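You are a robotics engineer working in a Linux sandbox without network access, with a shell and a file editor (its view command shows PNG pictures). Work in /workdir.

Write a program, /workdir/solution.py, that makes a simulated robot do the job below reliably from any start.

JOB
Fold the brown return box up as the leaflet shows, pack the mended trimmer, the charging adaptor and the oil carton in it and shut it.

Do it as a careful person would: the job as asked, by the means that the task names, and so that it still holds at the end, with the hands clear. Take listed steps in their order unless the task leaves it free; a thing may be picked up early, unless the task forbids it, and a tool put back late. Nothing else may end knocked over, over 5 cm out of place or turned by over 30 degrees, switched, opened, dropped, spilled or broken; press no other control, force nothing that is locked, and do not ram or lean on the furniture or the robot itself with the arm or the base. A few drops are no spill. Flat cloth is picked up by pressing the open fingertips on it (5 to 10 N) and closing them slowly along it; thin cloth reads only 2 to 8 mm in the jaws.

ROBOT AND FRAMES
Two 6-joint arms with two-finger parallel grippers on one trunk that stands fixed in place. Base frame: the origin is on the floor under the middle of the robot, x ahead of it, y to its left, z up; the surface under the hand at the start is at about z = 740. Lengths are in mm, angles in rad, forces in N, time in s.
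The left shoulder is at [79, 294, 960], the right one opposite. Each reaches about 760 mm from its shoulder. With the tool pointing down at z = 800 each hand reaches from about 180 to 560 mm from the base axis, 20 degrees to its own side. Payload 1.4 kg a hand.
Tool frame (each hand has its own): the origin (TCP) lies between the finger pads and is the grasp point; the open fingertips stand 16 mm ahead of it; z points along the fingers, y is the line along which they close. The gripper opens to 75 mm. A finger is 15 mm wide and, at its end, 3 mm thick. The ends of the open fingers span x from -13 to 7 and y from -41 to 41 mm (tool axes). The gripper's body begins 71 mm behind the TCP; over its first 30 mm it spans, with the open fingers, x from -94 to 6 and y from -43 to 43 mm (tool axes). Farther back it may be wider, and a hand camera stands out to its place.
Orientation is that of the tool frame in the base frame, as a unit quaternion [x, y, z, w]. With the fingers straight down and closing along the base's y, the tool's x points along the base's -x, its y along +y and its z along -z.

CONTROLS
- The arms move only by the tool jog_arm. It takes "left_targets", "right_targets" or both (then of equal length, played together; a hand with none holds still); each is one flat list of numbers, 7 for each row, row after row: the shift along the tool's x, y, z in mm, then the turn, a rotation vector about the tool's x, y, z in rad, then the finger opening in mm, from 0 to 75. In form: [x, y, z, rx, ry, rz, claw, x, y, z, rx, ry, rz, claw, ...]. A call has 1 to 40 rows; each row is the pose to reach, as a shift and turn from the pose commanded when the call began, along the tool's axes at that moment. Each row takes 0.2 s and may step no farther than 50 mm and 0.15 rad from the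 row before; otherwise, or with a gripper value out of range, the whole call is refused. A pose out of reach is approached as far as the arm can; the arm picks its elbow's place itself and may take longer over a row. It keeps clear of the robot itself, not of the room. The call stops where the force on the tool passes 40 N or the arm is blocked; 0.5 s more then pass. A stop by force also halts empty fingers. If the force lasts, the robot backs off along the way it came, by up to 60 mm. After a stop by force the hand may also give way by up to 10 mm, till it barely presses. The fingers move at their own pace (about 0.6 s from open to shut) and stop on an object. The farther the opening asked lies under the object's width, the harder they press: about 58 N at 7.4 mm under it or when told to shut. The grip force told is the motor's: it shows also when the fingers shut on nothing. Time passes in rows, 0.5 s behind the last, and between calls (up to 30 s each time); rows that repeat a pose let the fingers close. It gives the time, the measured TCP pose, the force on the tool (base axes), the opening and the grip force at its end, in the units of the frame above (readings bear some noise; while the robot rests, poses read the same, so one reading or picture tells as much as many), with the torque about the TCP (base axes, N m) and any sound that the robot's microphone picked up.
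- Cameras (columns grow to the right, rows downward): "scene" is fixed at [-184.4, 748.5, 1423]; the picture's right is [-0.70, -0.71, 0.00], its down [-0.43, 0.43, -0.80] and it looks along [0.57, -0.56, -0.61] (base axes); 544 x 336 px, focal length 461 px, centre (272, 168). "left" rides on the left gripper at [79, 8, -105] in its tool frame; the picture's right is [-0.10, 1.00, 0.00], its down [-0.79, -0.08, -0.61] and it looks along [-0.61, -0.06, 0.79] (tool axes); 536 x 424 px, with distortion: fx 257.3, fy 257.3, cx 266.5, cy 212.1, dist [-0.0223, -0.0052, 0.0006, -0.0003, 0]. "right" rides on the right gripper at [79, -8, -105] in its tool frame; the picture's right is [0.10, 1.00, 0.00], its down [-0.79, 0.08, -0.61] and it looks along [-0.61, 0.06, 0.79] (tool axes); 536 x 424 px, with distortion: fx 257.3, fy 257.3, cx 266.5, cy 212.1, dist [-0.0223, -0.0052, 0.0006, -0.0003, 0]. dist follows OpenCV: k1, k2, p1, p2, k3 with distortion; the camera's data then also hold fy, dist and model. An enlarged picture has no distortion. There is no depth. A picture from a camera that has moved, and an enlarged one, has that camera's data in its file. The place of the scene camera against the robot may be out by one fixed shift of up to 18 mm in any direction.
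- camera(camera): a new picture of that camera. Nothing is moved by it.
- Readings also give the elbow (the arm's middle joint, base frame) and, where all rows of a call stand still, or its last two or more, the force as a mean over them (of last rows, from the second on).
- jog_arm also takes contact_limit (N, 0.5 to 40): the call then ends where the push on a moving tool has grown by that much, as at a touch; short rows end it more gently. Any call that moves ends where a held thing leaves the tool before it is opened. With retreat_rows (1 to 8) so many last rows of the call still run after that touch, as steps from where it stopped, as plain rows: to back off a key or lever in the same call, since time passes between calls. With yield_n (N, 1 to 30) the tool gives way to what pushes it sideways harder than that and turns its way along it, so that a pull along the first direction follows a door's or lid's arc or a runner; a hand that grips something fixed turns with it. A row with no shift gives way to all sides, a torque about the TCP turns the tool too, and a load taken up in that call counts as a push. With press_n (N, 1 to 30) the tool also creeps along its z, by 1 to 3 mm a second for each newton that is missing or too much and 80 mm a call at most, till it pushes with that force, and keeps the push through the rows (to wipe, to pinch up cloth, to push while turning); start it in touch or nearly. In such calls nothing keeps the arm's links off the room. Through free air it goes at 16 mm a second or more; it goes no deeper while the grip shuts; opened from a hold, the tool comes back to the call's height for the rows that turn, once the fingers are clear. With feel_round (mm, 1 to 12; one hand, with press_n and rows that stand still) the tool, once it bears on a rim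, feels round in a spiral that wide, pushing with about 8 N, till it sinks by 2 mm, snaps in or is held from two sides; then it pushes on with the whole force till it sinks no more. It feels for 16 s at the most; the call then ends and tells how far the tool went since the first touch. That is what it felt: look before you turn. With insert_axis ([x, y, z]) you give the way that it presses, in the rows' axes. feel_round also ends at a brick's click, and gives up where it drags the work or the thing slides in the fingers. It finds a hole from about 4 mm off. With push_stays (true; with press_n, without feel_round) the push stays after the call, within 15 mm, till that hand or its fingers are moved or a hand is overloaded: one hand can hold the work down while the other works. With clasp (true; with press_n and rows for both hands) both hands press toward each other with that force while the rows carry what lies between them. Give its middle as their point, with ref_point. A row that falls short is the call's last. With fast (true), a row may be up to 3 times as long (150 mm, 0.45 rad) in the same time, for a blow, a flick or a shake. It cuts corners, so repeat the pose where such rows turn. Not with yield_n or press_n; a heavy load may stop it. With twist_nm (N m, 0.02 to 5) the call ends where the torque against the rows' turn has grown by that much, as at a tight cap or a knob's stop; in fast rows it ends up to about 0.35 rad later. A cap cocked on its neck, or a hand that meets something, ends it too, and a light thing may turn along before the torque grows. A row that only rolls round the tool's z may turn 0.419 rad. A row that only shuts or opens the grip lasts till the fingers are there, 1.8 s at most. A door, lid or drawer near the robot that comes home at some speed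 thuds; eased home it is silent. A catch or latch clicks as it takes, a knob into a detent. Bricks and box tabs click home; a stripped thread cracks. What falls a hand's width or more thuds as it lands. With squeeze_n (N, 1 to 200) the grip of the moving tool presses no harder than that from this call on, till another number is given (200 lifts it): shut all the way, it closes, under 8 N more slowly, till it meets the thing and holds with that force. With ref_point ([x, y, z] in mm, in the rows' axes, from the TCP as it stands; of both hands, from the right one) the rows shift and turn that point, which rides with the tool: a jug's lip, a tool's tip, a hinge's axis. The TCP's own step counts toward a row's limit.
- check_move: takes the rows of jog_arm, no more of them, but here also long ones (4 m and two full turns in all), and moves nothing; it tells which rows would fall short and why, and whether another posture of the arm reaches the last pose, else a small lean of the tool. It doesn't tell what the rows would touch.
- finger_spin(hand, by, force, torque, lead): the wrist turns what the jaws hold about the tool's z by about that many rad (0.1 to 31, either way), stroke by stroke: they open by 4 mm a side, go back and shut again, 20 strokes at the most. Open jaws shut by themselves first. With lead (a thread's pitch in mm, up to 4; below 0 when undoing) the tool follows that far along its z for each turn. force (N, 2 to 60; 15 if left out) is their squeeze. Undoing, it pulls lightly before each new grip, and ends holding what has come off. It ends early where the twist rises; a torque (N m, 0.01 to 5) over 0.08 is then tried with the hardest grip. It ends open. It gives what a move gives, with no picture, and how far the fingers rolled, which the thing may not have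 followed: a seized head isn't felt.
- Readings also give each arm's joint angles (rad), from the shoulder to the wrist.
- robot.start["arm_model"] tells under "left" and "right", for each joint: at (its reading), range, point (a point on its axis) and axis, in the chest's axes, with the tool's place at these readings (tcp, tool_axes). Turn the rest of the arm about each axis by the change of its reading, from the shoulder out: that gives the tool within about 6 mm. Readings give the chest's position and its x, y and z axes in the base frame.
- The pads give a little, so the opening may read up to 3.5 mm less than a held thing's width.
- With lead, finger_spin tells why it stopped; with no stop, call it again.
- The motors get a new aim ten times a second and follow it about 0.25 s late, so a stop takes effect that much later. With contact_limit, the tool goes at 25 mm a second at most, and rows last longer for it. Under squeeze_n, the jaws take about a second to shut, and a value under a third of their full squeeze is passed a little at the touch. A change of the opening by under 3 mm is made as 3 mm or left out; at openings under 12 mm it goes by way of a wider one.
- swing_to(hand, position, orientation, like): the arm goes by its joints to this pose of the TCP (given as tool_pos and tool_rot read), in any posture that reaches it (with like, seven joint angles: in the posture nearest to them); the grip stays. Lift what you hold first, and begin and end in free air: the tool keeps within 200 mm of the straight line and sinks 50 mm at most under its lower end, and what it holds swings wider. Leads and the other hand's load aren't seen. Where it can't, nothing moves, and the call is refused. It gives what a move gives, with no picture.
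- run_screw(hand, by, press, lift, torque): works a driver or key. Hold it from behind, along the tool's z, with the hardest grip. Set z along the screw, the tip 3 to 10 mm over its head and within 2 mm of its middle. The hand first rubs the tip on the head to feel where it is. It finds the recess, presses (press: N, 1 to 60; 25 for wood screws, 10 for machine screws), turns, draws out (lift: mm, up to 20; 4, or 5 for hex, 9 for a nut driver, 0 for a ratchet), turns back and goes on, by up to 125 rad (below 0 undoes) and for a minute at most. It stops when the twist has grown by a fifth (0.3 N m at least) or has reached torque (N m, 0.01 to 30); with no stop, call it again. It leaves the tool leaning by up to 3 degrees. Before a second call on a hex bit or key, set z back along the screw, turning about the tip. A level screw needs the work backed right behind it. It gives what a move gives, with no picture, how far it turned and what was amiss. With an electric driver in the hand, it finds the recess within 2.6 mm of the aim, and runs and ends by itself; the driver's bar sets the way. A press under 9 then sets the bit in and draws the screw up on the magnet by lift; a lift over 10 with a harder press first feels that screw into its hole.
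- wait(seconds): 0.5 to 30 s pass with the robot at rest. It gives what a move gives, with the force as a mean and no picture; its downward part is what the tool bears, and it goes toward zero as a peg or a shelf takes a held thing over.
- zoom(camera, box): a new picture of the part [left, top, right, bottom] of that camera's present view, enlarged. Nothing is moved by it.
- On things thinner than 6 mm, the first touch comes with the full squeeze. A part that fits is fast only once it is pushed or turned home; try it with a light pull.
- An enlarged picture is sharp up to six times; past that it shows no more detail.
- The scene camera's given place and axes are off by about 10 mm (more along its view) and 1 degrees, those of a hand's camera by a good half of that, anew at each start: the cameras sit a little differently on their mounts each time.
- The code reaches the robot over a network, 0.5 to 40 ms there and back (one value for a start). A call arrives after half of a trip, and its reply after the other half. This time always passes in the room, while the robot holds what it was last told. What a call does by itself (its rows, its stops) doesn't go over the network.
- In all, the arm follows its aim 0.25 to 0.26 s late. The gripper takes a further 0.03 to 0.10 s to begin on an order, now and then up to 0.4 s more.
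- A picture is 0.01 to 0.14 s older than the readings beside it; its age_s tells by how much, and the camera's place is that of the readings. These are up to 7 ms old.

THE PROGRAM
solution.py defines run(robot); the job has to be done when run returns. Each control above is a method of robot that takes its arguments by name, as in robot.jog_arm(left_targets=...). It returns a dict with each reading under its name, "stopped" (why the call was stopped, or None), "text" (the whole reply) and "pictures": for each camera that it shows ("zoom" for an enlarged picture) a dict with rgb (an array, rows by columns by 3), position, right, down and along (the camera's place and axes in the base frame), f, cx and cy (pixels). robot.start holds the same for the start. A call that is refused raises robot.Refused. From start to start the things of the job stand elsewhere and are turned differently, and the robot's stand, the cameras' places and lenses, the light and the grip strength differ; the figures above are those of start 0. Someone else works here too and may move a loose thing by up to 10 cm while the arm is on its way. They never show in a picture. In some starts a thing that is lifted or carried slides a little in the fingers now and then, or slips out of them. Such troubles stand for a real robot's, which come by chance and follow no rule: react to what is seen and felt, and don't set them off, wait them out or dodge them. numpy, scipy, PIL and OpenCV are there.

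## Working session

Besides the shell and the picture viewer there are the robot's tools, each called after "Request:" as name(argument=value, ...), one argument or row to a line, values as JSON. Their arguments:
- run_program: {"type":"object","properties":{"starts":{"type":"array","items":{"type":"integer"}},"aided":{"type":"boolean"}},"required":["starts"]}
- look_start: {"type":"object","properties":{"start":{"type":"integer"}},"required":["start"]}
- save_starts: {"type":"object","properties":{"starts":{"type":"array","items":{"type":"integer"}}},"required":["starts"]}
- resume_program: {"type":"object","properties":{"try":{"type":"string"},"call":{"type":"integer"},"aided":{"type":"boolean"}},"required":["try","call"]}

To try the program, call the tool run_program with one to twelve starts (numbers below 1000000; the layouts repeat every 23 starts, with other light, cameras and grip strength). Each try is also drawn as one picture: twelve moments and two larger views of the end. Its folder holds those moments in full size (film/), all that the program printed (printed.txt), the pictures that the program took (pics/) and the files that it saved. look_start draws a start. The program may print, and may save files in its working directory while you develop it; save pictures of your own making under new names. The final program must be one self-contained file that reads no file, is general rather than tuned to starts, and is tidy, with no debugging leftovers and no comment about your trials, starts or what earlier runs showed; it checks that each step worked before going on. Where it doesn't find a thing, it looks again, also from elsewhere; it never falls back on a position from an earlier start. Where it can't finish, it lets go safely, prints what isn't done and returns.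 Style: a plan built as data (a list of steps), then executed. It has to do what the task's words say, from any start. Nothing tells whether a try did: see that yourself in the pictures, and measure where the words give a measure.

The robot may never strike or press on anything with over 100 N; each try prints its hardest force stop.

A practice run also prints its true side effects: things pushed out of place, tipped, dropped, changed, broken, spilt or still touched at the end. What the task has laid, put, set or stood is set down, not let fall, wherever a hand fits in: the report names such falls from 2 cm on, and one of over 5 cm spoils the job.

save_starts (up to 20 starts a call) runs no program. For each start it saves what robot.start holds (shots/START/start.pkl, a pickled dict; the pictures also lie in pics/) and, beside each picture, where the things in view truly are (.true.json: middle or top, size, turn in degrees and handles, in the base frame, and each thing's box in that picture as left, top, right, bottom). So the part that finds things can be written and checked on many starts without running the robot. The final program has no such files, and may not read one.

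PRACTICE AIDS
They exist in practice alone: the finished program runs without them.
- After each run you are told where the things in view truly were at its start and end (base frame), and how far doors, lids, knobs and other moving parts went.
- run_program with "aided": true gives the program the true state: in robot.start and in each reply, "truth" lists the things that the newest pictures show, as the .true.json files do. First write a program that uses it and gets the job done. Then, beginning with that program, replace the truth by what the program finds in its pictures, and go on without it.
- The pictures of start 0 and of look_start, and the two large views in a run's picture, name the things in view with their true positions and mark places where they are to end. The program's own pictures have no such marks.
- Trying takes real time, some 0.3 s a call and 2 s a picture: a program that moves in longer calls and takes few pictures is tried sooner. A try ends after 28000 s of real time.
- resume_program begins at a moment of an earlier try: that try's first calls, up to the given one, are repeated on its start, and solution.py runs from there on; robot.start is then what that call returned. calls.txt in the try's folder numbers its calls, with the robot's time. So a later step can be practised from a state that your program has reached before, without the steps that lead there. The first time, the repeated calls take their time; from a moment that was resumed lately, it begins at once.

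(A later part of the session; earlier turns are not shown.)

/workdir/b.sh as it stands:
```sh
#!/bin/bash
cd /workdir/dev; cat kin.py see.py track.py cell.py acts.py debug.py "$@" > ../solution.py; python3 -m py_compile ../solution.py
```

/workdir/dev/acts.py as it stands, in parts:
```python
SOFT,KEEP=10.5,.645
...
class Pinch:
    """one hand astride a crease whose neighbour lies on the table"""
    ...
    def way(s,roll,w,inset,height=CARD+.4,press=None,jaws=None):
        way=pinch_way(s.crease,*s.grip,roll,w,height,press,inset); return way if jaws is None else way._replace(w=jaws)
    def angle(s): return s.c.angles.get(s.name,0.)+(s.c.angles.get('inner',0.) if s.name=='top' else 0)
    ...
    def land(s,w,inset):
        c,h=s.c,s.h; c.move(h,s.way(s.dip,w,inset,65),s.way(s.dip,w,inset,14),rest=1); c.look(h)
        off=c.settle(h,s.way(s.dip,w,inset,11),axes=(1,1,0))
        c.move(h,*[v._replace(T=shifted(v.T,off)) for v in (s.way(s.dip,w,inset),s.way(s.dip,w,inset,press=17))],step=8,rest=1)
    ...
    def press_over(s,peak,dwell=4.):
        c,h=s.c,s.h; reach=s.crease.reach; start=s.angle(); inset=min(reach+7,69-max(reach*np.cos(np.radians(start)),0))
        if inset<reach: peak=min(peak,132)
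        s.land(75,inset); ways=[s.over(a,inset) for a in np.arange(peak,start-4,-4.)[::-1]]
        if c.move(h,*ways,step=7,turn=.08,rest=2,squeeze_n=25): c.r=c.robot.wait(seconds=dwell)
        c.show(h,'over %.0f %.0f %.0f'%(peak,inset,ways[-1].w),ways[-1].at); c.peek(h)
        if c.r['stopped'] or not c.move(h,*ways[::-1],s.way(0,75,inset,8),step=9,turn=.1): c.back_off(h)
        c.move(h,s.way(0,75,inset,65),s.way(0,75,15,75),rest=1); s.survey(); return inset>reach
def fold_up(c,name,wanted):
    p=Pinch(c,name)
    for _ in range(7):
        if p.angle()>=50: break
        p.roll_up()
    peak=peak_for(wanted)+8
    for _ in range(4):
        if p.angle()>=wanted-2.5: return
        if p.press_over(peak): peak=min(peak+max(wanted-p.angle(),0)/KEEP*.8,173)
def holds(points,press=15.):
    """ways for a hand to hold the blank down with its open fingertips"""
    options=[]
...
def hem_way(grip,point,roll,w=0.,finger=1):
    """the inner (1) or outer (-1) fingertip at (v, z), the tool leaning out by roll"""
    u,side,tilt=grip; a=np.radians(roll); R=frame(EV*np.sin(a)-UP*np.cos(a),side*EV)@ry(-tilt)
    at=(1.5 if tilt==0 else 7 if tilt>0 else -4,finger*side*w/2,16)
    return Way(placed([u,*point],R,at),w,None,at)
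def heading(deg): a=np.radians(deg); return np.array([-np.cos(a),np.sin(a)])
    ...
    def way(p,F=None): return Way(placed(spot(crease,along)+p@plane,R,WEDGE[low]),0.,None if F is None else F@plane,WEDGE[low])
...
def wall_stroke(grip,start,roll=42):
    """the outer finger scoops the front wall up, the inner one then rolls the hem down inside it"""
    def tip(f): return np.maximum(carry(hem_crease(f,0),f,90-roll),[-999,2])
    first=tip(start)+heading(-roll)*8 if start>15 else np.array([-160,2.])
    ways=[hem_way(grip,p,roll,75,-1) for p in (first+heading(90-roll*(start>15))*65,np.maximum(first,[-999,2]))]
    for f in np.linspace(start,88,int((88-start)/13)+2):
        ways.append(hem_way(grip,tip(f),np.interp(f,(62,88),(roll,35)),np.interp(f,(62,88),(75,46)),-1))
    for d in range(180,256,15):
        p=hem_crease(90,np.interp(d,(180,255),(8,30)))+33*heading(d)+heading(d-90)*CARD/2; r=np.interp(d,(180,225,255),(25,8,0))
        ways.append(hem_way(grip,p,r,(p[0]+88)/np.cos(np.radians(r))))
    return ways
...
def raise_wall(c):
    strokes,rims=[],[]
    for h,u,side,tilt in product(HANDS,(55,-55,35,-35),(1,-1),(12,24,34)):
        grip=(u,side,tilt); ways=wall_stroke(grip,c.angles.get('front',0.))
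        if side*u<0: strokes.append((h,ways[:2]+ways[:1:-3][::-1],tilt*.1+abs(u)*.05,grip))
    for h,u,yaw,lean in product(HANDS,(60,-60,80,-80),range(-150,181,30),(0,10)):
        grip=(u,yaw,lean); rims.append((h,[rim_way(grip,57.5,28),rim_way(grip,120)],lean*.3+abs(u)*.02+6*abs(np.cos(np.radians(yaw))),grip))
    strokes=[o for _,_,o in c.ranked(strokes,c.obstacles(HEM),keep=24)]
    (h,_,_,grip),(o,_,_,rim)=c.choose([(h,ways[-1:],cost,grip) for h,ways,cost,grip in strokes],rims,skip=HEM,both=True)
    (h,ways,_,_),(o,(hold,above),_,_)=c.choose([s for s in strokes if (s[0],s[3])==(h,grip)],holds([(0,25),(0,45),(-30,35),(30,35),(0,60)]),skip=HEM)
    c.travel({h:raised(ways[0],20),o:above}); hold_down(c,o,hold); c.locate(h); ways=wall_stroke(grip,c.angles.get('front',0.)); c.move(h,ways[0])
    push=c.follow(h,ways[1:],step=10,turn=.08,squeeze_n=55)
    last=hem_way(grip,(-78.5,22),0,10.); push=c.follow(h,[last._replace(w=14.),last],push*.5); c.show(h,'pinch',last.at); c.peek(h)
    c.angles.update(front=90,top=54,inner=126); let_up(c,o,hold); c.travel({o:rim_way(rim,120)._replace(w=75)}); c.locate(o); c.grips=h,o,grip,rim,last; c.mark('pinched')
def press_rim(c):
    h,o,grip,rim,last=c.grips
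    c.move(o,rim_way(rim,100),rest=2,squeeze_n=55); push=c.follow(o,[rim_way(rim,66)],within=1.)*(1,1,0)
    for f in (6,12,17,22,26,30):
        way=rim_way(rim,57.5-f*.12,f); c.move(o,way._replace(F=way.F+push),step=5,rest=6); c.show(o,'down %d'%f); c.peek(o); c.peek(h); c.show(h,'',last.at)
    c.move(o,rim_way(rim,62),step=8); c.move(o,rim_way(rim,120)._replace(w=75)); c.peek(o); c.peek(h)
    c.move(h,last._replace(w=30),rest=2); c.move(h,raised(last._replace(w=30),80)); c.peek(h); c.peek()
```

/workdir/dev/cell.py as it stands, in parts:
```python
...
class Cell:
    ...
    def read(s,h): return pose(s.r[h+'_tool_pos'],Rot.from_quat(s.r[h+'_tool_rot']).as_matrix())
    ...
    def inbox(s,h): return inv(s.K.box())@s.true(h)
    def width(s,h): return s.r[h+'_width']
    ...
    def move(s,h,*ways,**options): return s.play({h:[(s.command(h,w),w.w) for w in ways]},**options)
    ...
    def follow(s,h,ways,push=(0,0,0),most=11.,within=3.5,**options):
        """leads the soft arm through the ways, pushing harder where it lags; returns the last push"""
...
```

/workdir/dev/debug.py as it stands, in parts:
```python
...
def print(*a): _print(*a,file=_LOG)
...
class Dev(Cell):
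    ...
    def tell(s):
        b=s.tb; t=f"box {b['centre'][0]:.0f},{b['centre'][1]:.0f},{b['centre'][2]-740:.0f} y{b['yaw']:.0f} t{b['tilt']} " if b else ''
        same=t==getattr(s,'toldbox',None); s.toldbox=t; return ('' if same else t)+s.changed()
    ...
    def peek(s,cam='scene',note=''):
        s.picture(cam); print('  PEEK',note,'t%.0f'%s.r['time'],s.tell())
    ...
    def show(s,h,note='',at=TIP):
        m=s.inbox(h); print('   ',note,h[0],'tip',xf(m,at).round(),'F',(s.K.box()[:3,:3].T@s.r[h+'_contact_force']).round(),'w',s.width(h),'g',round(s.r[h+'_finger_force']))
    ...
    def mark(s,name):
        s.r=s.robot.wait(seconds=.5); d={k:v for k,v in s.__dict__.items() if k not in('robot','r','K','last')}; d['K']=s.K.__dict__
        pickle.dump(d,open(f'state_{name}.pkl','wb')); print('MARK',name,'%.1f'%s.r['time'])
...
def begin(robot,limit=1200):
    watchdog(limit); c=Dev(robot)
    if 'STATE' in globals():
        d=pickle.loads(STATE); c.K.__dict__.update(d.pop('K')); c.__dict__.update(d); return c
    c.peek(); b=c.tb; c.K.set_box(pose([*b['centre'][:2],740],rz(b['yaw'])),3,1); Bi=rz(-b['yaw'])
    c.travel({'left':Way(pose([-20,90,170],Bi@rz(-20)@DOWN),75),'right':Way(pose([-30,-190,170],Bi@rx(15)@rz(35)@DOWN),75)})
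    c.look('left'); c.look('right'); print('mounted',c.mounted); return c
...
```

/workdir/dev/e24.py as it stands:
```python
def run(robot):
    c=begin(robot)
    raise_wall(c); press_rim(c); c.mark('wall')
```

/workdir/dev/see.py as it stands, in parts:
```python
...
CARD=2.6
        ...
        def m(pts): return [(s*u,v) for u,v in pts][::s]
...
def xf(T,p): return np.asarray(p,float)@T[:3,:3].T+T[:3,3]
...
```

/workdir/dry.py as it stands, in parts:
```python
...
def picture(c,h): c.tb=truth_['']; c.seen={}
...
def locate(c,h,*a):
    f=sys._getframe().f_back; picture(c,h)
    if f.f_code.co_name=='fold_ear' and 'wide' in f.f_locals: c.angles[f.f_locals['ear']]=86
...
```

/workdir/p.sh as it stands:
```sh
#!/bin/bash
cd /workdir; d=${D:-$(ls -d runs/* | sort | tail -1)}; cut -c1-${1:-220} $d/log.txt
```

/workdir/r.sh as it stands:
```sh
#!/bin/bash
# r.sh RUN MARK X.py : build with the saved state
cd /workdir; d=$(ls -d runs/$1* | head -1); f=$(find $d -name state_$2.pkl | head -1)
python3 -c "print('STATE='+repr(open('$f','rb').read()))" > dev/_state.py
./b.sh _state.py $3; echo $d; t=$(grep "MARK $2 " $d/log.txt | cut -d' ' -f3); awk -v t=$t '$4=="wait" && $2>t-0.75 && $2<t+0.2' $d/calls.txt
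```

Request:
resume_program(
  try="039_start13",
  call=488,
  aided=true,
)

```text
start 13: the program crashed; ended at 741 s after 53 calls; force stops 0; side effects: return box front is still touched; return box inner is still touched; picture: runs/046_start13/film.png
truly, at the start (base frame, mm): brown return box middle [415.0, 76.0, 741.0], turned -4.0 degrees; mended trimmer middle [373.0, -177.0, 752.0], turned -173.0 degrees; brown return box inside top [415.0, 77.0, 743.0], turned -4.0 degrees; charging adaptor middle [474.0, -297.0, 752.0], turned 2.0 degrees; oil carton middle [589.0, -210.0, 752.0], turned 174.0 degrees; brown return box left side middle [288.0, 85.0, 741.0], turned to 0.0 degrees (shut 90.0, open 0.0); brown return box left back ear middle [296.0, 196.0, 741.0], turned to 0.0 degrees (shut 90.0, open 0.0); brown return box left front ear middle [280.0, -28.0, 741.0], turned to -0.0 degrees (shut 90.0, open 0.0); brown return box back wall middle [423.0, 188.0, 741.0], turned to -0.0 degrees (shut 90.0, open 0.0); brown return box front wall middle [407.0, -36.0, 741.0], turned to -0.0 degrees (shut 90.0, open 0.0); brown return box wall top middle [405.0, -65.0, 741.0], turned to -0.0 degrees (shut 90.0, open 0.0); brown return box inner wall middle [403.0, -93.0, 741.0], turned to -0.0 degrees (shut 90.0, open 0.0); brown return box right side middle [542.0, 67.0, 741.0], turned to 0.0 degrees (shut 90.0, open 0.0); brown return box left lid wing middle [314.0, 306.0, 741.0], turned to 0.0 degrees (shut 90.0, open 0.0); brown return box lid middle [430.0, 294.0, 741.0], turned to 0.0 degrees (shut 90.0, open 0.0); brown return box right back ear middle [549.0, 178.0, 741.0], turned to 0.0 degrees (shut 90.0, open 0.0)
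truly, at the end (base frame, mm): brown return box middle [402.0, 128.0, 741.0], turned -2.0 degrees; mended trimmer middle [373.0, -177.0, 752.0], turned -173.0 degrees; brown return box inside top [402.0, 130.0, 743.0], turned -2.0 degrees; charging adaptor middle [474.0, -297.0, 752.0], turned 2.0 degrees; oil carton middle [589.0, -210.0, 752.0], turned 174.0 degrees; brown return box left front ear middle [326.0, 47.0, 768.0], turned to 89.9 degrees (shut 90.0, open 0.0); brown return box wall top middle [399.0, 44.0, 796.0], turned to 25.8 degrees (shut 90.0, open 0.0); brown return box inner wall middle [399.0, 55.0, 776.0], turned to 129.2 degrees (shut 90.0, open 0.0); brown return box front wall middle [399.0, 42.0, 767.0], turned to 90.5 degrees (shut 90.0, open 0.0); brown return box left side middle [299.0, 132.0, 767.0], turned to 87.4 degrees (shut 90.0, open 0.0); brown return box right side middle [505.0, 125.0, 767.0], turned to 87.4 degrees (shut 90.0, open 0.0); brown return box left back ear middle [331.0, 217.0, 768.0], turned to 84.5 degrees (shut 90.0, open 0.0); brown return box right back ear middle [479.0, 212.0, 768.0], turned to 83.8 degrees (shut 90.0, open 0.0); brown return box back wall middle [406.0, 240.0, 742.0], turned to 0.0 degrees (shut 90.0, open 0.0); leaflet middle [753.0, 137.0, 873.0], turned -100.0 degrees; brown return box lid middle [410.0, 347.0, 742.0], turned to -0.0 degrees (shut 90.0, open 0.0)
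truly, parts that move: brown return box left side turns from 90 (shut) to 0 (open) degrees: 0 at the start, 0 to 87.4 on the way, 87.4 at the end; brown return box left back ear turns from 90 (shut) to 0 (open) degrees: 0 at the start, 0 to 84.5 on the way, 84.5 at the end; brown return box left front ear turns from 90 (shut) to 0 (open) degrees: -0 at the start, -0 to 90.4 on the way, 89.9 at the end; brown return box back wall turns from 90 (shut) to 0 (open) degrees: -0 at the start, -0 to 0.1 on the way, 0 at the end; brown return box front wall turns from 90 (shut) to 0 (open) degrees: -0 at the start, -0 to 90.5 on the way, 90.5 at the end; brown return box wall top turns from 90 (shut) to 0 (open) degrees: -0 at the start, -0 to 25.8 on the way, 25.8 at the end; brown return box inner wall turns from 90 (shut) to 0 (open) degrees: -0 at the start, -0 to 129.2 on the way, 129.2 at the end; brown return box right side turns from 90 (shut) to 0 (open) degrees: 0 at the start, 0 to 87.4 on the way, 87.4 at the end
Traceback (most recent call last):
  File "solution.py", line 815, in run
    raise_wall(c); press_rim(c); c.mark('wall')
    ~~~~~~~~~~^^^
  File "solution.py", line 729, in raise_wall
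    c.angles.update(front=90,top=54,inner=126); let_up(c,o,hold); c.travel({o:rim_way(rim,120)._replace(w=75)}); c.locate(o); c.grips=h,o,grip,rim,last; c.mark('pinched')
                                                                                                                                                         ~~~~~~^^^^^^^^^^^
  File "solution.py", line 791, in mark
    pickle.dump(d,open(f'state_{name}.pkl','wb')); print('MARK',name,'%.1f'%s.r['time'])
    ~~~~~~~~~~~^^^^^^^^^^^^^^^^^^^^^^^^^^^^^^^^^^
_pickle.PicklingError: Can't pickle <class '<run_path>.Way'>: import of module '<run_path>' failed
```

```bash
cd /workdir; ./p.sh 150
```

```text
  plan right [-55, 1, 34] | (80, 60, 0) spare 8 0.3s
  plan right [-55, 1, 34] | ((0, 60), 0, 0) spare 9 0.8s
   > [ -55. -122.   31.] lag [1. 3. 0.] push [ 1.  1. -1.] w 75 ffe=86
   > [ -55. -116.   36.] lag [1. 1. 3.] push [ 0.  1. -0.] w 75 
   > [ -55. -108.   42.] lag [0. 1. 2.] push [0. 1. 0.] w 75 front=58
   > [-55. -99.  45.] lag [0. 1. 1.] push [0. 1. 0.] w 60 front=71
   > [-55. -90.  47.] lag [ 1.  3. -0.] push [ 1.  2. -1.] w 46 nfe=88 front=82 ffe=88
   > [-55. -53.  60.] lag [-1.  2. -2.] push [ 1.  3. -2.] w 39 front=84
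   > [-55. -53.  52.] lag [-2. -2. -3.] push [ 1.  4. -4.] w 36 nfe=90 inner=99 front=90 ffe=90
   > [-55. -56.  43.] lag [-2. -3. -5.] push [ 3.  6. -9.] w 34 top=4 inner=105
   > [-55. -60.  36.] lag [-3. -3. -8.] push [  3.   5. -10.] w 29 box 401,128,1 y-2 t0 top=6 inner=111 near=82 far=82
   > [-55. -66.  30.] lag [ -3.  -3. -11.] push [  3.   4. -10.] w 24 top=10 inner=119 near=84 far=84
   > [-55. -74.  27.] lag [ -4.  -3. -13.] push [  3.   3. -10.] w 17 top=16 inner=127 near=86 far=86
   > [-55. -78.  22.] lag [ -5.  -5. -17.] push [  3.   3. -10.] w 17 box 402,128,1 y-2 t0 
   > [-55. -78.  22.] lag [ -5.  -4. -17.] push [  3.   3. -10.] w 14 top=24
    pinch r tip [-50. -75.  39.] F [-6. -4. 17.] w 13.7 g 27
  PEEK  t731 
```

```bash
cd /workdir && python3 - <<'E'
s=open('dev/acts.py').read()
s=s.replace("+33*heading(d)+heading(d-90)*CARD/2; r=np.interp","+41*heading(d)+heading(d-90)*CARD/2; r=np.interp")
s=s.replace("push=c.follow(h,ways[1:],step=10,turn=.08,squeeze_n=55)\n    last=hem_way(grip,(-78.5,22),0,10.); push=c.follow(h,[last._replace(w=14.),last],push*.5); c.show(h,'pinch',last.at); c.peek(h)",
"push=c.follow(h,ways[1:],most=15,step=10,turn=.08,squeeze_n=55)\n    last=hem_way(grip,(-78.5,20),0,10.); c.move(h,last._replace(w=3,F=push*.5),rest=5); c.show(h,'pinch',last.at); c.peek(h); c.follow(h,[last],push*.5); c.show(h,'loose',last.at); c.peek(h)")
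s=s.replace("c.grips=h,o,grip,rim,last;","c.grips=h,o,grip,rim;").replace("h,o,grip,rim,last=c.grips","h,o,grip,rim=c.grips; last=hem_way(grip,(-78.5,20),0,10.)")
open('dev/acts.py','w').write(s)
E
./r.sh 039 front e24.py && timeout 300 python3 dry.py 13 401 127 -2| grep -v '^   >' | cut -c1-150
```

```text
runs/039_start13
488 687.7 s wait
  plan right [-55, 1, 24] | (80, 60, 0) spare 8 0.2s
  plan right [-55, 1, 24] | ((0, 60), 30, 0) spare 7 0.8s
MARK pinched 0.0
!!! press_rim way=rim_way(rim,57.5-f*.12,f); c.move(o,way._replace(F=way.F+push),ste | gap,body,margin [ 1. 99. 26.]
!!! press_rim way=rim_way(rim,57.5-f*.12,f); c.move(o,way._replace(F=way.F+push),ste | gap,body,margin [ 0. 99. 27.]
!!! press_rim way=rim_way(rim,57.5-f*.12,f); c.move(o,way._replace(F=way.F+push),ste | gap,body,margin [ 1. 99. 26.]
!!! press_rim way=rim_way(rim,57.5-f*.12,f); c.move(o,way._replace(F=way.F+push),ste | gap,body,margin [ 5. 99. 26.]
!!! press_rim c.move(o,rim_way(rim,62),step=8); c.move(o,rim_way(rim,120)._replace(w | gap,body,margin [-5. 99. 26.]
!!! press_rim c.move(h,last._replace(w=30),rest=2); c.move(h,raised(last._replace(w= | gap,body,margin [ 6. 30. 47.]
MARK wall 0.0
dry ok 32
```

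Request:
resume_program(
  try="039_start13",
  call=488,
  aided=true,
)

```text
start 13: the program ran to its end; ended at 770 s after 83 calls; force stops 0; side effects: none; picture: runs/047_start13/film.png
truly, at the start (base frame, mm): brown return box middle [415.0, 76.0, 741.0], turned -4.0 degrees; mended trimmer middle [373.0, -177.0, 752.0], turned -173.0 degrees; brown return box inside top [415.0, 77.0, 743.0], turned -4.0 degrees; charging adaptor middle [474.0, -297.0, 752.0], turned 2.0 degrees; oil carton middle [589.0, -210.0, 752.0], turned 174.0 degrees; brown return box left side middle [288.0, 85.0, 741.0], turned to 0.0 degrees (shut 90.0, open 0.0); brown return box left back ear middle [296.0, 196.0, 741.0], turned to 0.0 degrees (shut 90.0, open 0.0); brown return box left front ear middle [280.0, -28.0, 741.0], turned to -0.0 degrees (shut 90.0, open 0.0); brown return box back wall middle [423.0, 188.0, 741.0], turned to -0.0 degrees (shut 90.0, open 0.0); brown return box front wall middle [407.0, -36.0, 741.0], turned to -0.0 degrees (shut 90.0, open 0.0); brown return box wall top middle [405.0, -65.0, 741.0], turned to -0.0 degrees (shut 90.0, open 0.0); brown return box inner wall middle [403.0, -93.0, 741.0], turned to -0.0 degrees (shut 90.0, open 0.0); brown return box right side middle [542.0, 67.0, 741.0], turned to 0.0 degrees (shut 90.0, open 0.0); brown return box left lid wing middle [314.0, 306.0, 741.0], turned to 0.0 degrees (shut 90.0, open 0.0); brown return box lid middle [430.0, 294.0, 741.0], turned to 0.0 degrees (shut 90.0, open 0.0); brown return box right back ear middle [549.0, 178.0, 741.0], turned to 0.0 degrees (shut 90.0, open 0.0)
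truly, at the end (base frame, mm): brown return box middle [402.0, 128.0, 741.0], turned -2.0 degrees; mended trimmer middle [373.0, -177.0, 752.0], turned -173.0 degrees; brown return box inside top [402.0, 129.0, 743.0], turned -2.0 degrees; charging adaptor middle [474.0, -297.0, 752.0], turned 2.0 degrees; oil carton middle [589.0, -210.0, 752.0], turned 174.0 degrees; brown return box wall top middle [399.0, 44.0, 793.0], turned to 78.2 degrees (shut 90.0, open 0.0); brown return box left front ear middle [326.0, 47.0, 768.0], turned to 89.6 degrees (shut 90.0, open 0.0); brown return box inner wall middle [399.0, 48.0, 769.0], turned to 100.9 degrees (shut 90.0, open 0.0); brown return box front wall middle [399.0, 41.0, 767.0], turned to 89.6 degrees (shut 90.0, open 0.0); brown return box right side middle [504.0, 124.0, 767.0], turned to 88.8 degrees (shut 90.0, open 0.0); brown return box left side middle [300.0, 132.0, 767.0], turned to 88.8 degrees (shut 90.0, open 0.0); brown return box right back ear middle [479.0, 211.0, 768.0], turned to 83.8 degrees (shut 90.0, open 0.0); brown return box left back ear middle [332.0, 217.0, 768.0], turned to 84.4 degrees (shut 90.0, open 0.0); brown return box back wall middle [407.0, 240.0, 741.0], turned to -0.0 degrees (shut 90.0, open 0.0); leaflet middle [753.0, 137.0, 873.0], turned -100.0 degrees; brown return box right lid wing middle [528.0, 345.0, 742.0], turned to 0.1 degrees (shut 90.0, open 0.0)
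truly, parts that move: brown return box left side turns from 90 (shut) to 0 (open) degrees: 0 at the start, 0 to 88.8 on the way, 88.8 at the end; brown return box left back ear turns from 90 (shut) to 0 (open) degrees: 0 at the start, 0 to 84.5 on the way, 84.4 at the end; brown return box left front ear turns from 90 (shut) to 0 (open) degrees: -0 at the start, -0 to 90.3 on the way, 89.6 at the end; brown return box back wall turns from 90 (shut) to 0 (open) degrees: -0 at the start, -0.1 to 0.1 on the way, -0 at the end; brown return box front wall turns from 90 (shut) to 0 (open) degrees: -0 at the start, -0 to 90.6 on the way, 89.6 at the end; brown return box wall top turns from 90 (shut) to 0 (open) degrees: -0 at the start, -0 to 79.9 on the way, 78.2 at the end; brown return box inner wall turns from 90 (shut) to 0 (open) degrees: -0 at the start, -0 to 125.4 on the way, 100.9 at the end; brown return box right side turns from 90 (shut) to 0 (open) degrees: 0 at the start, 0 to 88.8 on the way, 88.8 at the end
```

```bash
cd /workdir; ./p.sh 150
```

```text
  plan right [-55, 1, 24] | (80, 60, 0) spare 8 0.2s
  plan right [-55, 1, 24] | ((0, 60), 30, 0) spare 7 0.8s
   > [ -55. -122.   31.] lag [ 1.  3. -0.] push [ 0.  1. -1.] w 75 ffe=86
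   > [ -55. -116.   36.] lag [-1.  0.  0.] push [ 0.  1. -1.] w 75 
   > [ -55. -108.   42.] lag [0. 1. 2.] push [ 0.  2. -0.] w 75 front=57
   > [-55. -99.  45.] lag [ 0. -0. -0.] push [ 0.  2. -0.] w 60 front=72
   > [-55. -90.  47.] lag [ 1.  2. -1.] push [ 1.  3. -1.] w 46 nfe=88 front=82 ffe=88
   > [-55. -45.  60.] lag [-1.  2. -2.] push [ 1.  4. -2.] w 46 front=85
   > [-55. -45.  49.] lag [-2. -3. -2.] push [ 1.  4. -4.] w 46 nfe=90 inner=100 front=90 ffe=90
   > [-55. -49.  39.] lag [-2. -3. -5.] push [ 2.  5. -9.] w 42 inner=107 top=4
   > [-55. -54.  30.] lag [-2. -3. -7.] push [  3.   6. -13.] w 35 inner=115 top=8 near=83 far=83
   > [-55. -62.  23.] lag [ -2.  -3. -10.] push [  3.   5. -14.] w 27 top=15 inner=121 near=85 far=85
   > [-55. -71.  19.] lag [ -3.  -3. -11.] push [  3.   4. -14.] w 18 box 402,128,1 y-2 t0 top=30 inner=125 near=87 far=87
    pinch r tip [-52. -77.  29.] F [-4. -6.  9.] w 8.6 g 33
  PEEK  t724 top=53
   > [-55. -78.  20.] lag [-3. -3. -8.] push [  2.   3. -11.] w 11 top=50 inner=122
    loose r tip [-52. -76.  28.] F [-3. -4. 12.] w 11.0 g 8
  PEEK  t728 
MARK pinched 737.9
   > [ 80. -80.  66.] lag [1. 0. 0.] push [ 1. -0. -2.] w 0 top=52
    down 6 l tip [ 78. -77.  56.] F [-1.  0.  5.] w 0.0 g 42
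  PEEK  t745 
  PEEK  t745 
     r tip [-52. -75.  24.] F [-1. -1.  8.] w 10.6 g 5
    down 12 l tip [ 78. -77.  54.] F [-2.  1. 11.] w 0.0 g 41
  PEEK  t748 inner=120 top=56
  PEEK  t748 
     r tip [-52. -75.  21.] F [-0. -1.  7.] w 10.3 g 5
  STOP t751 stopped in row 11 (right hand): the held thing left the tool; the commanded pose is now the measured one []
    down 17 l tip [ 79. -80.  58.] F [0. 1. 1.] w 0.0 g 42
  PEEK  t751 box 402,127,2 y-2 t0 top=58
  PEEK  t751 
     r tip [-50. -76.  19.] F [-0.  1.  0.] w 10.1 g 3
    down 22 l tip [ 77. -77.  50.] F [-1. -1. 21.] w 0.0 g 42
  PEEK  t757 box 402,127,1 y-2 t0 inner=119
  PEEK  t757 
     r tip [-51. -76.  19.] F [0. 0. 1.] w 9.8 g 1
    down 26 l tip [ 75. -76.  47.] F [-0. -1. 24.] w 0.0 g 41
  PEEK  t759 inner=114 top=65
  PEEK  t759 
     r tip [-51. -76.  19.] F [0. 0. 0.] w 9.8 g 1
  NOTE t762 None ['heard: click, click']
    down 30 l tip [ 75. -75.  42.] F [ 1. -2. 28.] w 0.0 g 42
  PEEK  t762 inner=100 top=80 far=89 near=89
  PEEK  t762 
     r tip [-51. -76.  19.] F [1. 0. 1.] w 9.8 g 1
  PEEK  t767 box 402,128,1 y-2 t0 
  PEEK  t767 
  PEEK  t769 top=78
  PEEK  t769 
MARK wall 770.3
```

```bash
cd /workdir && cat > dev/e25.py <<'E'
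def run(robot):
    c=begin(robot)
    fold_up(c,'flap',97); c.mark('flap')
    fold_up(c,'far wing',95); c.mark('farwing')
    fold_up(c,'near wing',95); c.mark('wings')
E
sed -i 's/    for _ in range(4):\n        if p.angle()>=wanted-2.5/XX/' dev/acts.py
python3 - <<'E'
s=open('/workdir/dev/acts.py').read()
s=s.replace("""    for _ in range(4):
        if p.angle()>=wanted-2.5: return
        if p.press_over(peak): peak=min(peak+max(wanted-p.angle(),0)/KEEP*.8,173)""","""    for _ in range(4):
        before=p.angle()
        if before>=wanted-2.5: return
        if p.press_over(peak): peak=min(peak+max(wanted-p.angle(),0)/KEEP*.8,173)
        if p.angle()<before+2: return""")
open('/workdir/dev/acts.py','w').write(s)
E
./r.sh 047 wall e25.py && timeout 300 python3 dry.py 13 402 128 -2| grep -v '^   >' | cut -c1-150
```

```text
runs/047_start13
571 770.3 s wait
  plan left [0, 1, 0, 44.0] | None spare 17 0.4s
  SET flap 0.0 
  SET flap 33 
  SET flap 66 
  SET flap 66 
MARK flap 0.0
  plan left [225, 1, 0, 44.0] | None spare 17 0.6s
  SET far wing 0.1 
  SET far wing 33.1 
  SET far wing 66.1 
  SET far wing 66.1 
MARK farwing 0.0
  plan left [225, -1, 0, 44.0] | None spare 6 1.0s
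  SET near wing 0.5 
  SET near wing 33.5 
  SET near wing 66.5 
  SET near wing 66.5 
MARK wings 0.0
dry ok 63
```

Request:
resume_program(
  try="047_start13",
  call=571,
  aided=true,
)

```text
start 13: the program ran to its end; ended at 1186 s after 268 calls; force stops 0; side effects: none; picture: runs/048_start13/film.png
truly, at the start (base frame, mm): brown return box middle [415.0, 76.0, 741.0], turned -4.0 degrees; mended trimmer middle [373.0, -177.0, 752.0], turned -173.0 degrees; brown return box inside top [415.0, 77.0, 743.0], turned -4.0 degrees; charging adaptor middle [474.0, -297.0, 752.0], turned 2.0 degrees; oil carton middle [589.0, -210.0, 752.0], turned 174.0 degrees; brown return box left side middle [288.0, 85.0, 741.0], turned to 0.0 degrees (shut 90.0, open 0.0); brown return box left back ear middle [296.0, 196.0, 741.0], turned to 0.0 degrees (shut 90.0, open 0.0); brown return box left front ear middle [280.0, -28.0, 741.0], turned to -0.0 degrees (shut 90.0, open 0.0); brown return box back wall middle [423.0, 188.0, 741.0], turned to -0.0 degrees (shut 90.0, open 0.0); brown return box front wall middle [407.0, -36.0, 741.0], turned to -0.0 degrees (shut 90.0, open 0.0); brown return box wall top middle [405.0, -65.0, 741.0], turned to -0.0 degrees (shut 90.0, open 0.0); brown return box inner wall middle [403.0, -93.0, 741.0], turned to -0.0 degrees (shut 90.0, open 0.0); brown return box right side middle [542.0, 67.0, 741.0], turned to 0.0 degrees (shut 90.0, open 0.0); brown return box left lid wing middle [314.0, 306.0, 741.0], turned to 0.0 degrees (shut 90.0, open 0.0); brown return box lid middle [430.0, 294.0, 741.0], turned to 0.0 degrees (shut 90.0, open 0.0); brown return box right back ear middle [549.0, 178.0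, 741.0], turned to 0.0 degrees (shut 90.0, open 0.0)
truly, at the end (base frame, mm): brown return box middle [405.0, 138.0, 742.0], turned -5.0 degrees; mended trimmer middle [373.0, -177.0, 752.0], turned -173.0 degrees; brown return box inside top [405.0, 140.0, 743.0], turned -5.0 degrees; charging adaptor middle [474.0, -297.0, 752.0], turned 2.0 degrees; oil carton middle [589.0, -210.0, 752.0], turned 174.0 degrees; brown return box left lid wing middle [308.0, 370.0, 742.0], turned to 0.5 degrees (shut 90.0, open 0.0); brown return box lid middle [424.0, 357.0, 741.0], turned to 0.0 degrees (shut 90.0, open 0.0); brown return box left back ear middle [339.0, 231.0, 768.0], turned to 83.8 degrees (shut 90.0, open 0.0); brown return box lid flap middle [433.0, 459.0, 742.0], turned to 0.5 degrees (shut 90.0, open 0.0); brown return box back wall middle [415.0, 250.0, 742.0], turned to -0.1 degrees (shut 90.0, open 0.0); brown return box right lid wing middle [520.0, 351.0, 761.0], turned to 92.1 degrees (shut 90.0, open 0.0); brown return box left side middle [303.0, 147.0, 767.0], turned to 88.6 degrees (shut 90.0, open 0.0); brown return box right back ear middle [486.0, 218.0, 768.0], turned to 83.1 degrees (shut 90.0, open 0.0); brown return box right side middle [506.0, 129.0, 767.0], turned to 88.6 degrees (shut 90.0, open 0.0); brown return box wall top middle [397.0, 55.0, 793.0], turned to 77.3 degrees (shut 90.0, open 0.0); brown return box front wall middle [397.0, 52.0, 767.0], turned to 89.6 degrees (shut 90.0, open 0.0)
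truly, parts that move: brown return box left side turns from 90 (shut) to 0 (open) degrees: 0 at the start, 0 to 88.8 on the way, 88.6 at the end; brown return box left back ear turns from 90 (shut) to 0 (open) degrees: 0 at the start, 0 to 84.5 on the way, 83.8 at the end; brown return box left front ear turns from 90 (shut) to 0 (open) degrees: -0 at the start, -0 to 90.3 on the way, 89.6 at the end; brown return box back wall turns from 90 (shut) to 0 (open) degrees: -0 at the start, -0.1 to 0.1 on the way, -0.1 at the end; brown return box front wall turns from 90 (shut) to 0 (open) degrees: -0 at the start, -0 to 90.6 on the way, 89.6 at the end; brown return box wall top turns from 90 (shut) to 0 (open) degrees: -0 at the start, -0 to 79.9 on the way, 77.3 at the end; brown return box inner wall turns from 90 (shut) to 0 (open) degrees: -0 at the start, -0 to 125.4 on the way, 101.7 at the end; brown return box right side turns from 90 (shut) to 0 (open) degrees: 0 at the start, 0 to 88.8 on the way, 88.6 at the end
```

```bash
cd /workdir; ./p.sh 150
```

```text
  plan left [0, 1, 0, 44.0] | None spare 17 0.4s
  SET flap 0.0 
    shut l tip [ -1. 308.   0.] F [ 1.  1. 14.] w 35.9 g 12
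  PEEK roll 44 w 0.0 grip 18.2 t789 box 402,133,2 y-2 t0 
  SET flap 0.1 box 402,123,1 y-2 t0 
    shut l tip [ -1. 308.   0.] F [ 0. -0. 15.] w 36.0 g 14
  PEEK roll 44 w 0.0 grip 26.8 t807 box 402,129,1 y-2 t0 
  SET flap 0.1 box 401,116,2 y-2 t0 
    shut l tip [ -2. 308.   0.] F [ 1.  1. 15.] w 36.2 g 11
  PEEK roll 44 w 0.0 grip 20.9 t823 box 401,121,2 y-2 t0 
  SET flap 0.1 box 400,108,1 y-2 t0 
    shut l tip [ -1. 307.   1.] F [ 1. -1. 14.] w 36.8 g 14
  PEEK roll 44 w 0.0 grip 21.9 t840 box 400,114,2 y-2 t0 
  SET flap 0.1 box 400,98,2 y-2 t0 
    shut l tip [ -1. 308.  -0.] F [ 1.  0. 15.] w 34.9 g 10
  PEEK roll 44 w 0.0 grip 9.2 t857 box 401,103,1 y-2 t0 
  SET flap 0.1 box 400,95,1 y-2 t0 
    shut l tip [ -2. 308.   0.] F [ 2.  1. 15.] w 36.4 g 14
  PEEK roll 44 w 0.0 grip 12.2 t873 box 401,101,1 y-1 t0 
  SET flap 0.1 box 400,86,2 y-1 t0 
    shut l tip [ -2. 308.   0.] F [ 3.  1. 14.] w 35.5 g 13
  PEEK roll 44 w 0.0 grip 20.7 t890 box 401,93,1 y-1 t0 
  SET flap 0.1 box 400,80,1 y-1 t0 
    over 132 27 20 l tip [  1. 281.   2.] F [0. 1. 9.] w 18.7 g 0
  PEEK  t913 box 401,85,2 y-1 t0 
  SET flap 0.2 box 399,82,2 y-1 t0 
MARK flap 923.8
  plan left [225, 1, 0, 44.0] | None spare 17 0.4s
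  SET far wing 0.4 
    shut l tip [ 99. 225.  -1.] F [ 2. -1. 16.] w 39.4 g 14
  PEEK roll 44 w 5.9 grip 0.0 t942 box 400,83,2 y-2 t0 fw=5
  SET far wing 5.3 box 395,80,2 y1 t0 
    shut l tip [100. 227.  -2.] F [ 2. -1. 15.] w 38.3 g 14
  PEEK roll 44 w 37.8 grip 11.3 t964 box 395,81,2 y1 t0 fw=48
  SET far wing 23.5 box 393,80,1 y1 t0 fw=24
    shut l tip [ 99. 226.  -1.] F [ 2. -2. 15.] w 37.9 g 14
  PEEK roll 44 w 37.4 grip 12.5 t986 box 394,80,2 y1 t0 fw=63
  SET far wing 33.3 box 392,80,2 y2 t0 fw=33
    shut l tip [ 96. 226.  -1.] F [ 5. -2. 15.] w 25.0 g 5
    clamp l tip [ 94. 226.   1.] F [ 2. -1.  8.] w 2.2 g 54
  PEEK roll 44 w 3.1 grip 53.6 t1011 box 385,83,2 y1 t0 fw=126
  SET far wing 72.5 box 384,83,2 y2 t0 fw=72
    over 166 50 21 l tip [ 49. 225.  -1.] F [ 0.  0. 10.] w 22.8 g 0
  PEEK  t1034 fw=158
  look l BAD 42 114 est [385.   84.4   1.9] | box 381,83,2 y2 t0 fw=92
  look l BAD 48 114 est [385.   84.4   1.9] | 
  look l BAD 46 114 est [385.   84.4   1.9] | 
  LOST: truth used
  look l BAD 47 114 est [381.  83.   2.] | 
  SET far wing 92.5 
MARK farwing 1043.4
  plan left [225, -1, -24, 35.0] | None spare -3 1.3s
  SET near wing 0.5 
    shut l tip [-102.  224.    1.] F [-1. -1. 15.] w 37.1 g 8
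  PEEK roll 35 w 0.0 grip 0.0 t1060 box 379,84,2 y3 t0 
  look l BAD 25 95 est [379.6  83.9   2.1] | box 385,91,1 y0 t0 
  SET near wing 0.3 
    shut l tip [-104.  223.    0.] F [-1. -3. 16.] w 36.2 g 11
  PEEK roll 35 w 0.0 grip 33.6 t1076 box 382,92,2 y2 t0 
  SET near wing 0.2 box 388,99,2 y-1 t0 
    shut l tip [-103.  223.    0.] F [-1. -3. 16.] w 37.3 g 11
  PEEK roll 35 w 0.0 grip 1.0 t1091 box 385,100,2 y0 t0 
  SET near wing 0.2 box 391,107,2 y-2 t0 
    shut l tip [-105.  224.    0.] F [-0. -2. 14.] w 36.4 g 11
  PEEK roll 35 w 0.0 grip 41.4 t1107 box 388,108,2 y-1 t0 
  SET near wing 0.1 box 394,115,2 y-3 t0 
    shut l tip [-106.  224.    0.] F [ 1. -3. 16.] w 35.8 g 10
  PEEK roll 35 w 0.0 grip 9.8 t1123 box 392,115,2 y-2 t0 
  SET near wing 0.1 box 398,122,2 y-4 t0 
    shut l tip [-108.  223.    1.] F [-0.  1. 11.] w 35.2 g 10
  PEEK roll 35 w 0.0 grip 24.1 t1138 box 395,123,2 y-2 t0 
  SET near wing 0.1 box 401,130,2 y-5 t0 
    shut l tip [-108.  224.    1.] F [-0. -2. 15.] w 35.0 g 11
  PEEK roll 35 w 0.0 grip 29.3 t1152 box 398,131,2 y-3 t0 
  SET near wing 0.1 box 405,137,2 y-6 t0 
    over 132 27 20 l tip [-79. 224.   3.] F [-3. -2.  9.] w 19.4 g 0
  PEEK  t1175 box 401,137,2 y-5 t0 
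  SET near wing 0.5 box 405,138,2 y-5 t0 
MARK wings 1185.9
```

```bash
cd /workdir && cat > dev/e26.py <<'E'
def trial(p,d,dip,sq,press=17,top=13):
    c,h=p.c,p.h; p.dip=dip/np.cos(np.radians(p.grip[2])); inset=-d; span=p.crease.reach+inset
    p.land(span+8,inset+1.5); c.move(h,p.way(p.dip,span-1,inset,press=press,jaws=span-6),rest=7,squeeze_n=sq); out=[]
    def state():
        c.picture(h); w=c.width(h); m=c.inbox(h); z=m[:3,2]; t=xf(m,p.way(0,w,0).at)
        out.append('r%.1f a%.1f w%.1f g%.0f d%.1f z%.1f'%(np.degrees(np.arcsin(z@p.crease.out)),c.angles.get(p.name,0),w,c.r[h+'_finger_force'],(t-p.crease.point)@p.crease.out,t[2]))
    state(); w=c.width(h)
    for r in (4,top):
        c.move(h,p.way(r,w,inset,CARD+.4+d*np.sin(np.radians(r)),press,span-6),turn=.08,rest=1); state()
    print('d',d,'dip',dip,'sq',sq,'P',press,'|',' | '.join(out))
    c.move(h,p.way(0,w,inset,press=6,jaws=w+4),p.way(0,w+8,inset,8),step=14); c.move(h,p.way(0,75,15,75),rest=1); c.locate(h)
def run(robot):
    c=begin(robot); p=Pinch(c,'flap')
    for d,dip,sq in ((5,-2.6,12),(5,-5,12),(5,-5,8),(5,-7,8),(3,-5,8),(1,-5,8),(-3,-5,8),(3,-5,6),(3,-7,10)): trial(p,d,dip,sq)
    print(c.tell())
E
./r.sh 047 wall e26.py && timeout 300 python3 dry.py 13 402 128 -2| tail -3 | cut -c1-150
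```

```text
runs/047_start13
571 770.3 s wait
d 3 dip -7 sq 10 P 17 | r-6.0 a0.0 w46.0 g0 d0.5 z-33.1 | r2.2 a0.0 w33.3 g0 d0.3 z-30.0 | r8.8 a0.0 w33.3 g0 d-7.9 z-28.7

dry ok 73
```

Request:
resume_program(
  try="047_start13",
  call=571,
  aided=true,
)

```text
start 13: the program ran to its end; ended at 906 s after 141 calls; force stops 0; side effects: none; picture: runs/049_start13/film.png
truly, at the start (base frame, mm): brown return box middle [415.0, 76.0, 741.0], turned -4.0 degrees; mended trimmer middle [373.0, -177.0, 752.0], turned -173.0 degrees; brown return box inside top [415.0, 77.0, 743.0], turned -4.0 degrees; charging adaptor middle [474.0, -297.0, 752.0], turned 2.0 degrees; oil carton middle [589.0, -210.0, 752.0], turned 174.0 degrees; brown return box left side middle [288.0, 85.0, 741.0], turned to 0.0 degrees (shut 90.0, open 0.0); brown return box left back ear middle [296.0, 196.0, 741.0], turned to 0.0 degrees (shut 90.0, open 0.0); brown return box left front ear middle [280.0, -28.0, 741.0], turned to -0.0 degrees (shut 90.0, open 0.0); brown return box back wall middle [423.0, 188.0, 741.0], turned to -0.0 degrees (shut 90.0, open 0.0); brown return box front wall middle [407.0, -36.0, 741.0], turned to -0.0 degrees (shut 90.0, open 0.0); brown return box wall top middle [405.0, -65.0, 741.0], turned to -0.0 degrees (shut 90.0, open 0.0); brown return box inner wall middle [403.0, -93.0, 741.0], turned to -0.0 degrees (shut 90.0, open 0.0); brown return box right side middle [542.0, 67.0, 741.0], turned to 0.0 degrees (shut 90.0, open 0.0); brown return box left lid wing middle [314.0, 306.0, 741.0], turned to 0.0 degrees (shut 90.0, open 0.0); brown return box lid middle [430.0, 294.0, 741.0], turned to 0.0 degrees (shut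 90.0, open 0.0); brown return box right back ear middle [549.0, 178.0, 741.0], turned to 0.0 degrees (shut 90.0, open 0.0)
truly, at the end (base frame, mm): brown return box middle [402.0, 139.0, 741.0], turned -2.0 degrees; mended trimmer middle [373.0, -177.0, 752.0], turned -173.0 degrees; brown return box inside top [402.0, 141.0, 743.0], turned -2.0 degrees; charging adaptor middle [474.0, -297.0, 752.0], turned 2.0 degrees; oil carton middle [589.0, -210.0, 752.0], turned 174.0 degrees; brown return box lid flap middle [413.0, 461.0, 742.0], turned to 1.5 degrees (shut 90.0, open 0.0); brown return box lid middle [410.0, 358.0, 742.0], turned to -0.1 degrees (shut 90.0, open 0.0); brown return box left lid wing middle [293.0, 366.0, 742.0], turned to 0.4 degrees (shut 90.0, open 0.0); brown return box right lid wing middle [527.0, 358.0, 742.0], turned to 0.2 degrees (shut 90.0, open 0.0); brown return box back wall middle [406.0, 252.0, 742.0], turned to 0.1 degrees (shut 90.0, open 0.0); brown return box left back ear middle [331.0, 228.0, 768.0], turned to 84.1 degrees (shut 90.0, open 0.0); brown return box right back ear middle [479.0, 223.0, 768.0], turned to 83.4 degrees (shut 90.0, open 0.0); brown return box left side middle [300.0, 143.0, 767.0], turned to 88.7 degrees (shut 90.0, open 0.0); brown return box right side middle [504.0, 136.0, 767.0], turned to 88.7 degrees (shut 90.0, open 0.0); brown return box wall top middle [399.0, 56.0, 793.0], turned to 78.0 degrees (shut 90.0, open 0.0); brown return box front wall middle [399.0, 53.0, 767.0], turned to 89.6 degrees (shut 90.0, open 0.0)
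truly, parts that move: brown return box left side turns from 90 (shut) to 0 (open) degrees: 0 at the start, 0 to 88.8 on the way, 88.7 at the end; brown return box left back ear turns from 90 (shut) to 0 (open) degrees: 0 at the start, 0 to 84.4 on the way, 84.1 at the end; brown return box left front ear turns from 90 (shut) to 0 (open) degrees: -0 at the start, -0 to 89.6 on the way, 89.6 at the end; brown return box back wall turns from 90 (shut) to 0 (open) degrees: -0 at the start, -0 to 0.1 on the way, 0.1 at the end; brown return box front wall turns from 90 (shut) to 0 (open) degrees: -0 at the start, -0 to 89.6 on the way, 89.6 at the end; brown return box wall top turns from 90 (shut) to 0 (open) degrees: -0 at the start, -0 to 78.2 on the way, 78 at the end; brown return box inner wall turns from 90 (shut) to 0 (open) degrees: -0 at the start, -0 to 100.9 on the way, 100.9 at the end; brown return box right side turns from 90 (shut) to 0 (open) degrees: 0 at the start, 0 to 88.8 on the way, 88.7 at the end
```

```bash
cd /workdir; ./p.sh 190
```

```text
  plan left [0, 1, 0, 44.0] | None spare 17 0.5s
  SET flap 0.0 
d 5 dip -2.6 sq 12 P 17 | r-2.3 a0.1 w35.8 g13 d7.2 z0.2 | r3.0 a5.3 w35.8 g12 d5.4 z0.9 | r12.0 a0.1 w33.1 g0 d5.1 z1.1
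d 5 dip -5 sq 12 P 17 | r-3.6 a0.0 w36.7 g10 d8.7 z-0.3 | r3.4 a6.8 w36.6 g10 d6.1 z0.5 | r11.4 a14.4 w36.6 g9 d4.9 z1.0
d 5 dip -5 sq 8 P 17 | r-3.4 a0.1 w35.5 g12 d9.8 z0.3 | r3.6 a7.0 w35.4 g11 d7.1 z1.1 | r12.7 a0.1 w29.9 g0 d6.9 z1.2
d 5 dip -7 sq 8 P 17 | r-4.3 a0.0 w30.8 g0 d16.9 z0.5 | r5.2 a0.0 w30.7 g0 d13.9 z0.8 | r13.6 a0.0 w30.5 g0 d13.1 z0.9
d 3 dip -5 sq 8 P 17 | r-3.5 a0.0 w37.6 g8 d7.7 z0.4 | r3.5 a6.8 w37.6 g7 d5.4 z0.7 | r12.0 a14.6 w37.4 g7 d4.0 z1.5
d 1 dip -5 sq 8 P 17 | r-3.4 a0.0 w38.8 g8 d7.2 z0.4 | r3.8 a7.1 w38.6 g7 d4.6 z0.8 | r12.3 a15.7 w38.6 g7 d3.6 z1.0
d -3 dip -5 sq 8 P 17 | r-2.8 a0.3 w41.6 g8 d5.1 z0.4 | r4.6 a7.8 w41.4 g6 d2.7 z0.9 | r13.2 a16.3 w39.8 g10 d2.7 z0.8
d 3 dip -5 sq 6 P 17 | r-3.5 a0.7 w37.6 g8 d9.3 z0.5 | r3.9 a7.9 w37.4 g7 d6.7 z1.0 | r12.6 a16.4 w37.4 g7 d5.6 z1.5
d 3 dip -7 sq 10 P 17 | r-4.2 a0.1 w33.2 g1 d15.2 z-0.1 | r5.4 a0.1 w32.9 g0 d12.0 z0.4 | r14.2 a0.1 w32.6 g0 d11.4 z0.7
box 402,139,1 y-2 t0 
```

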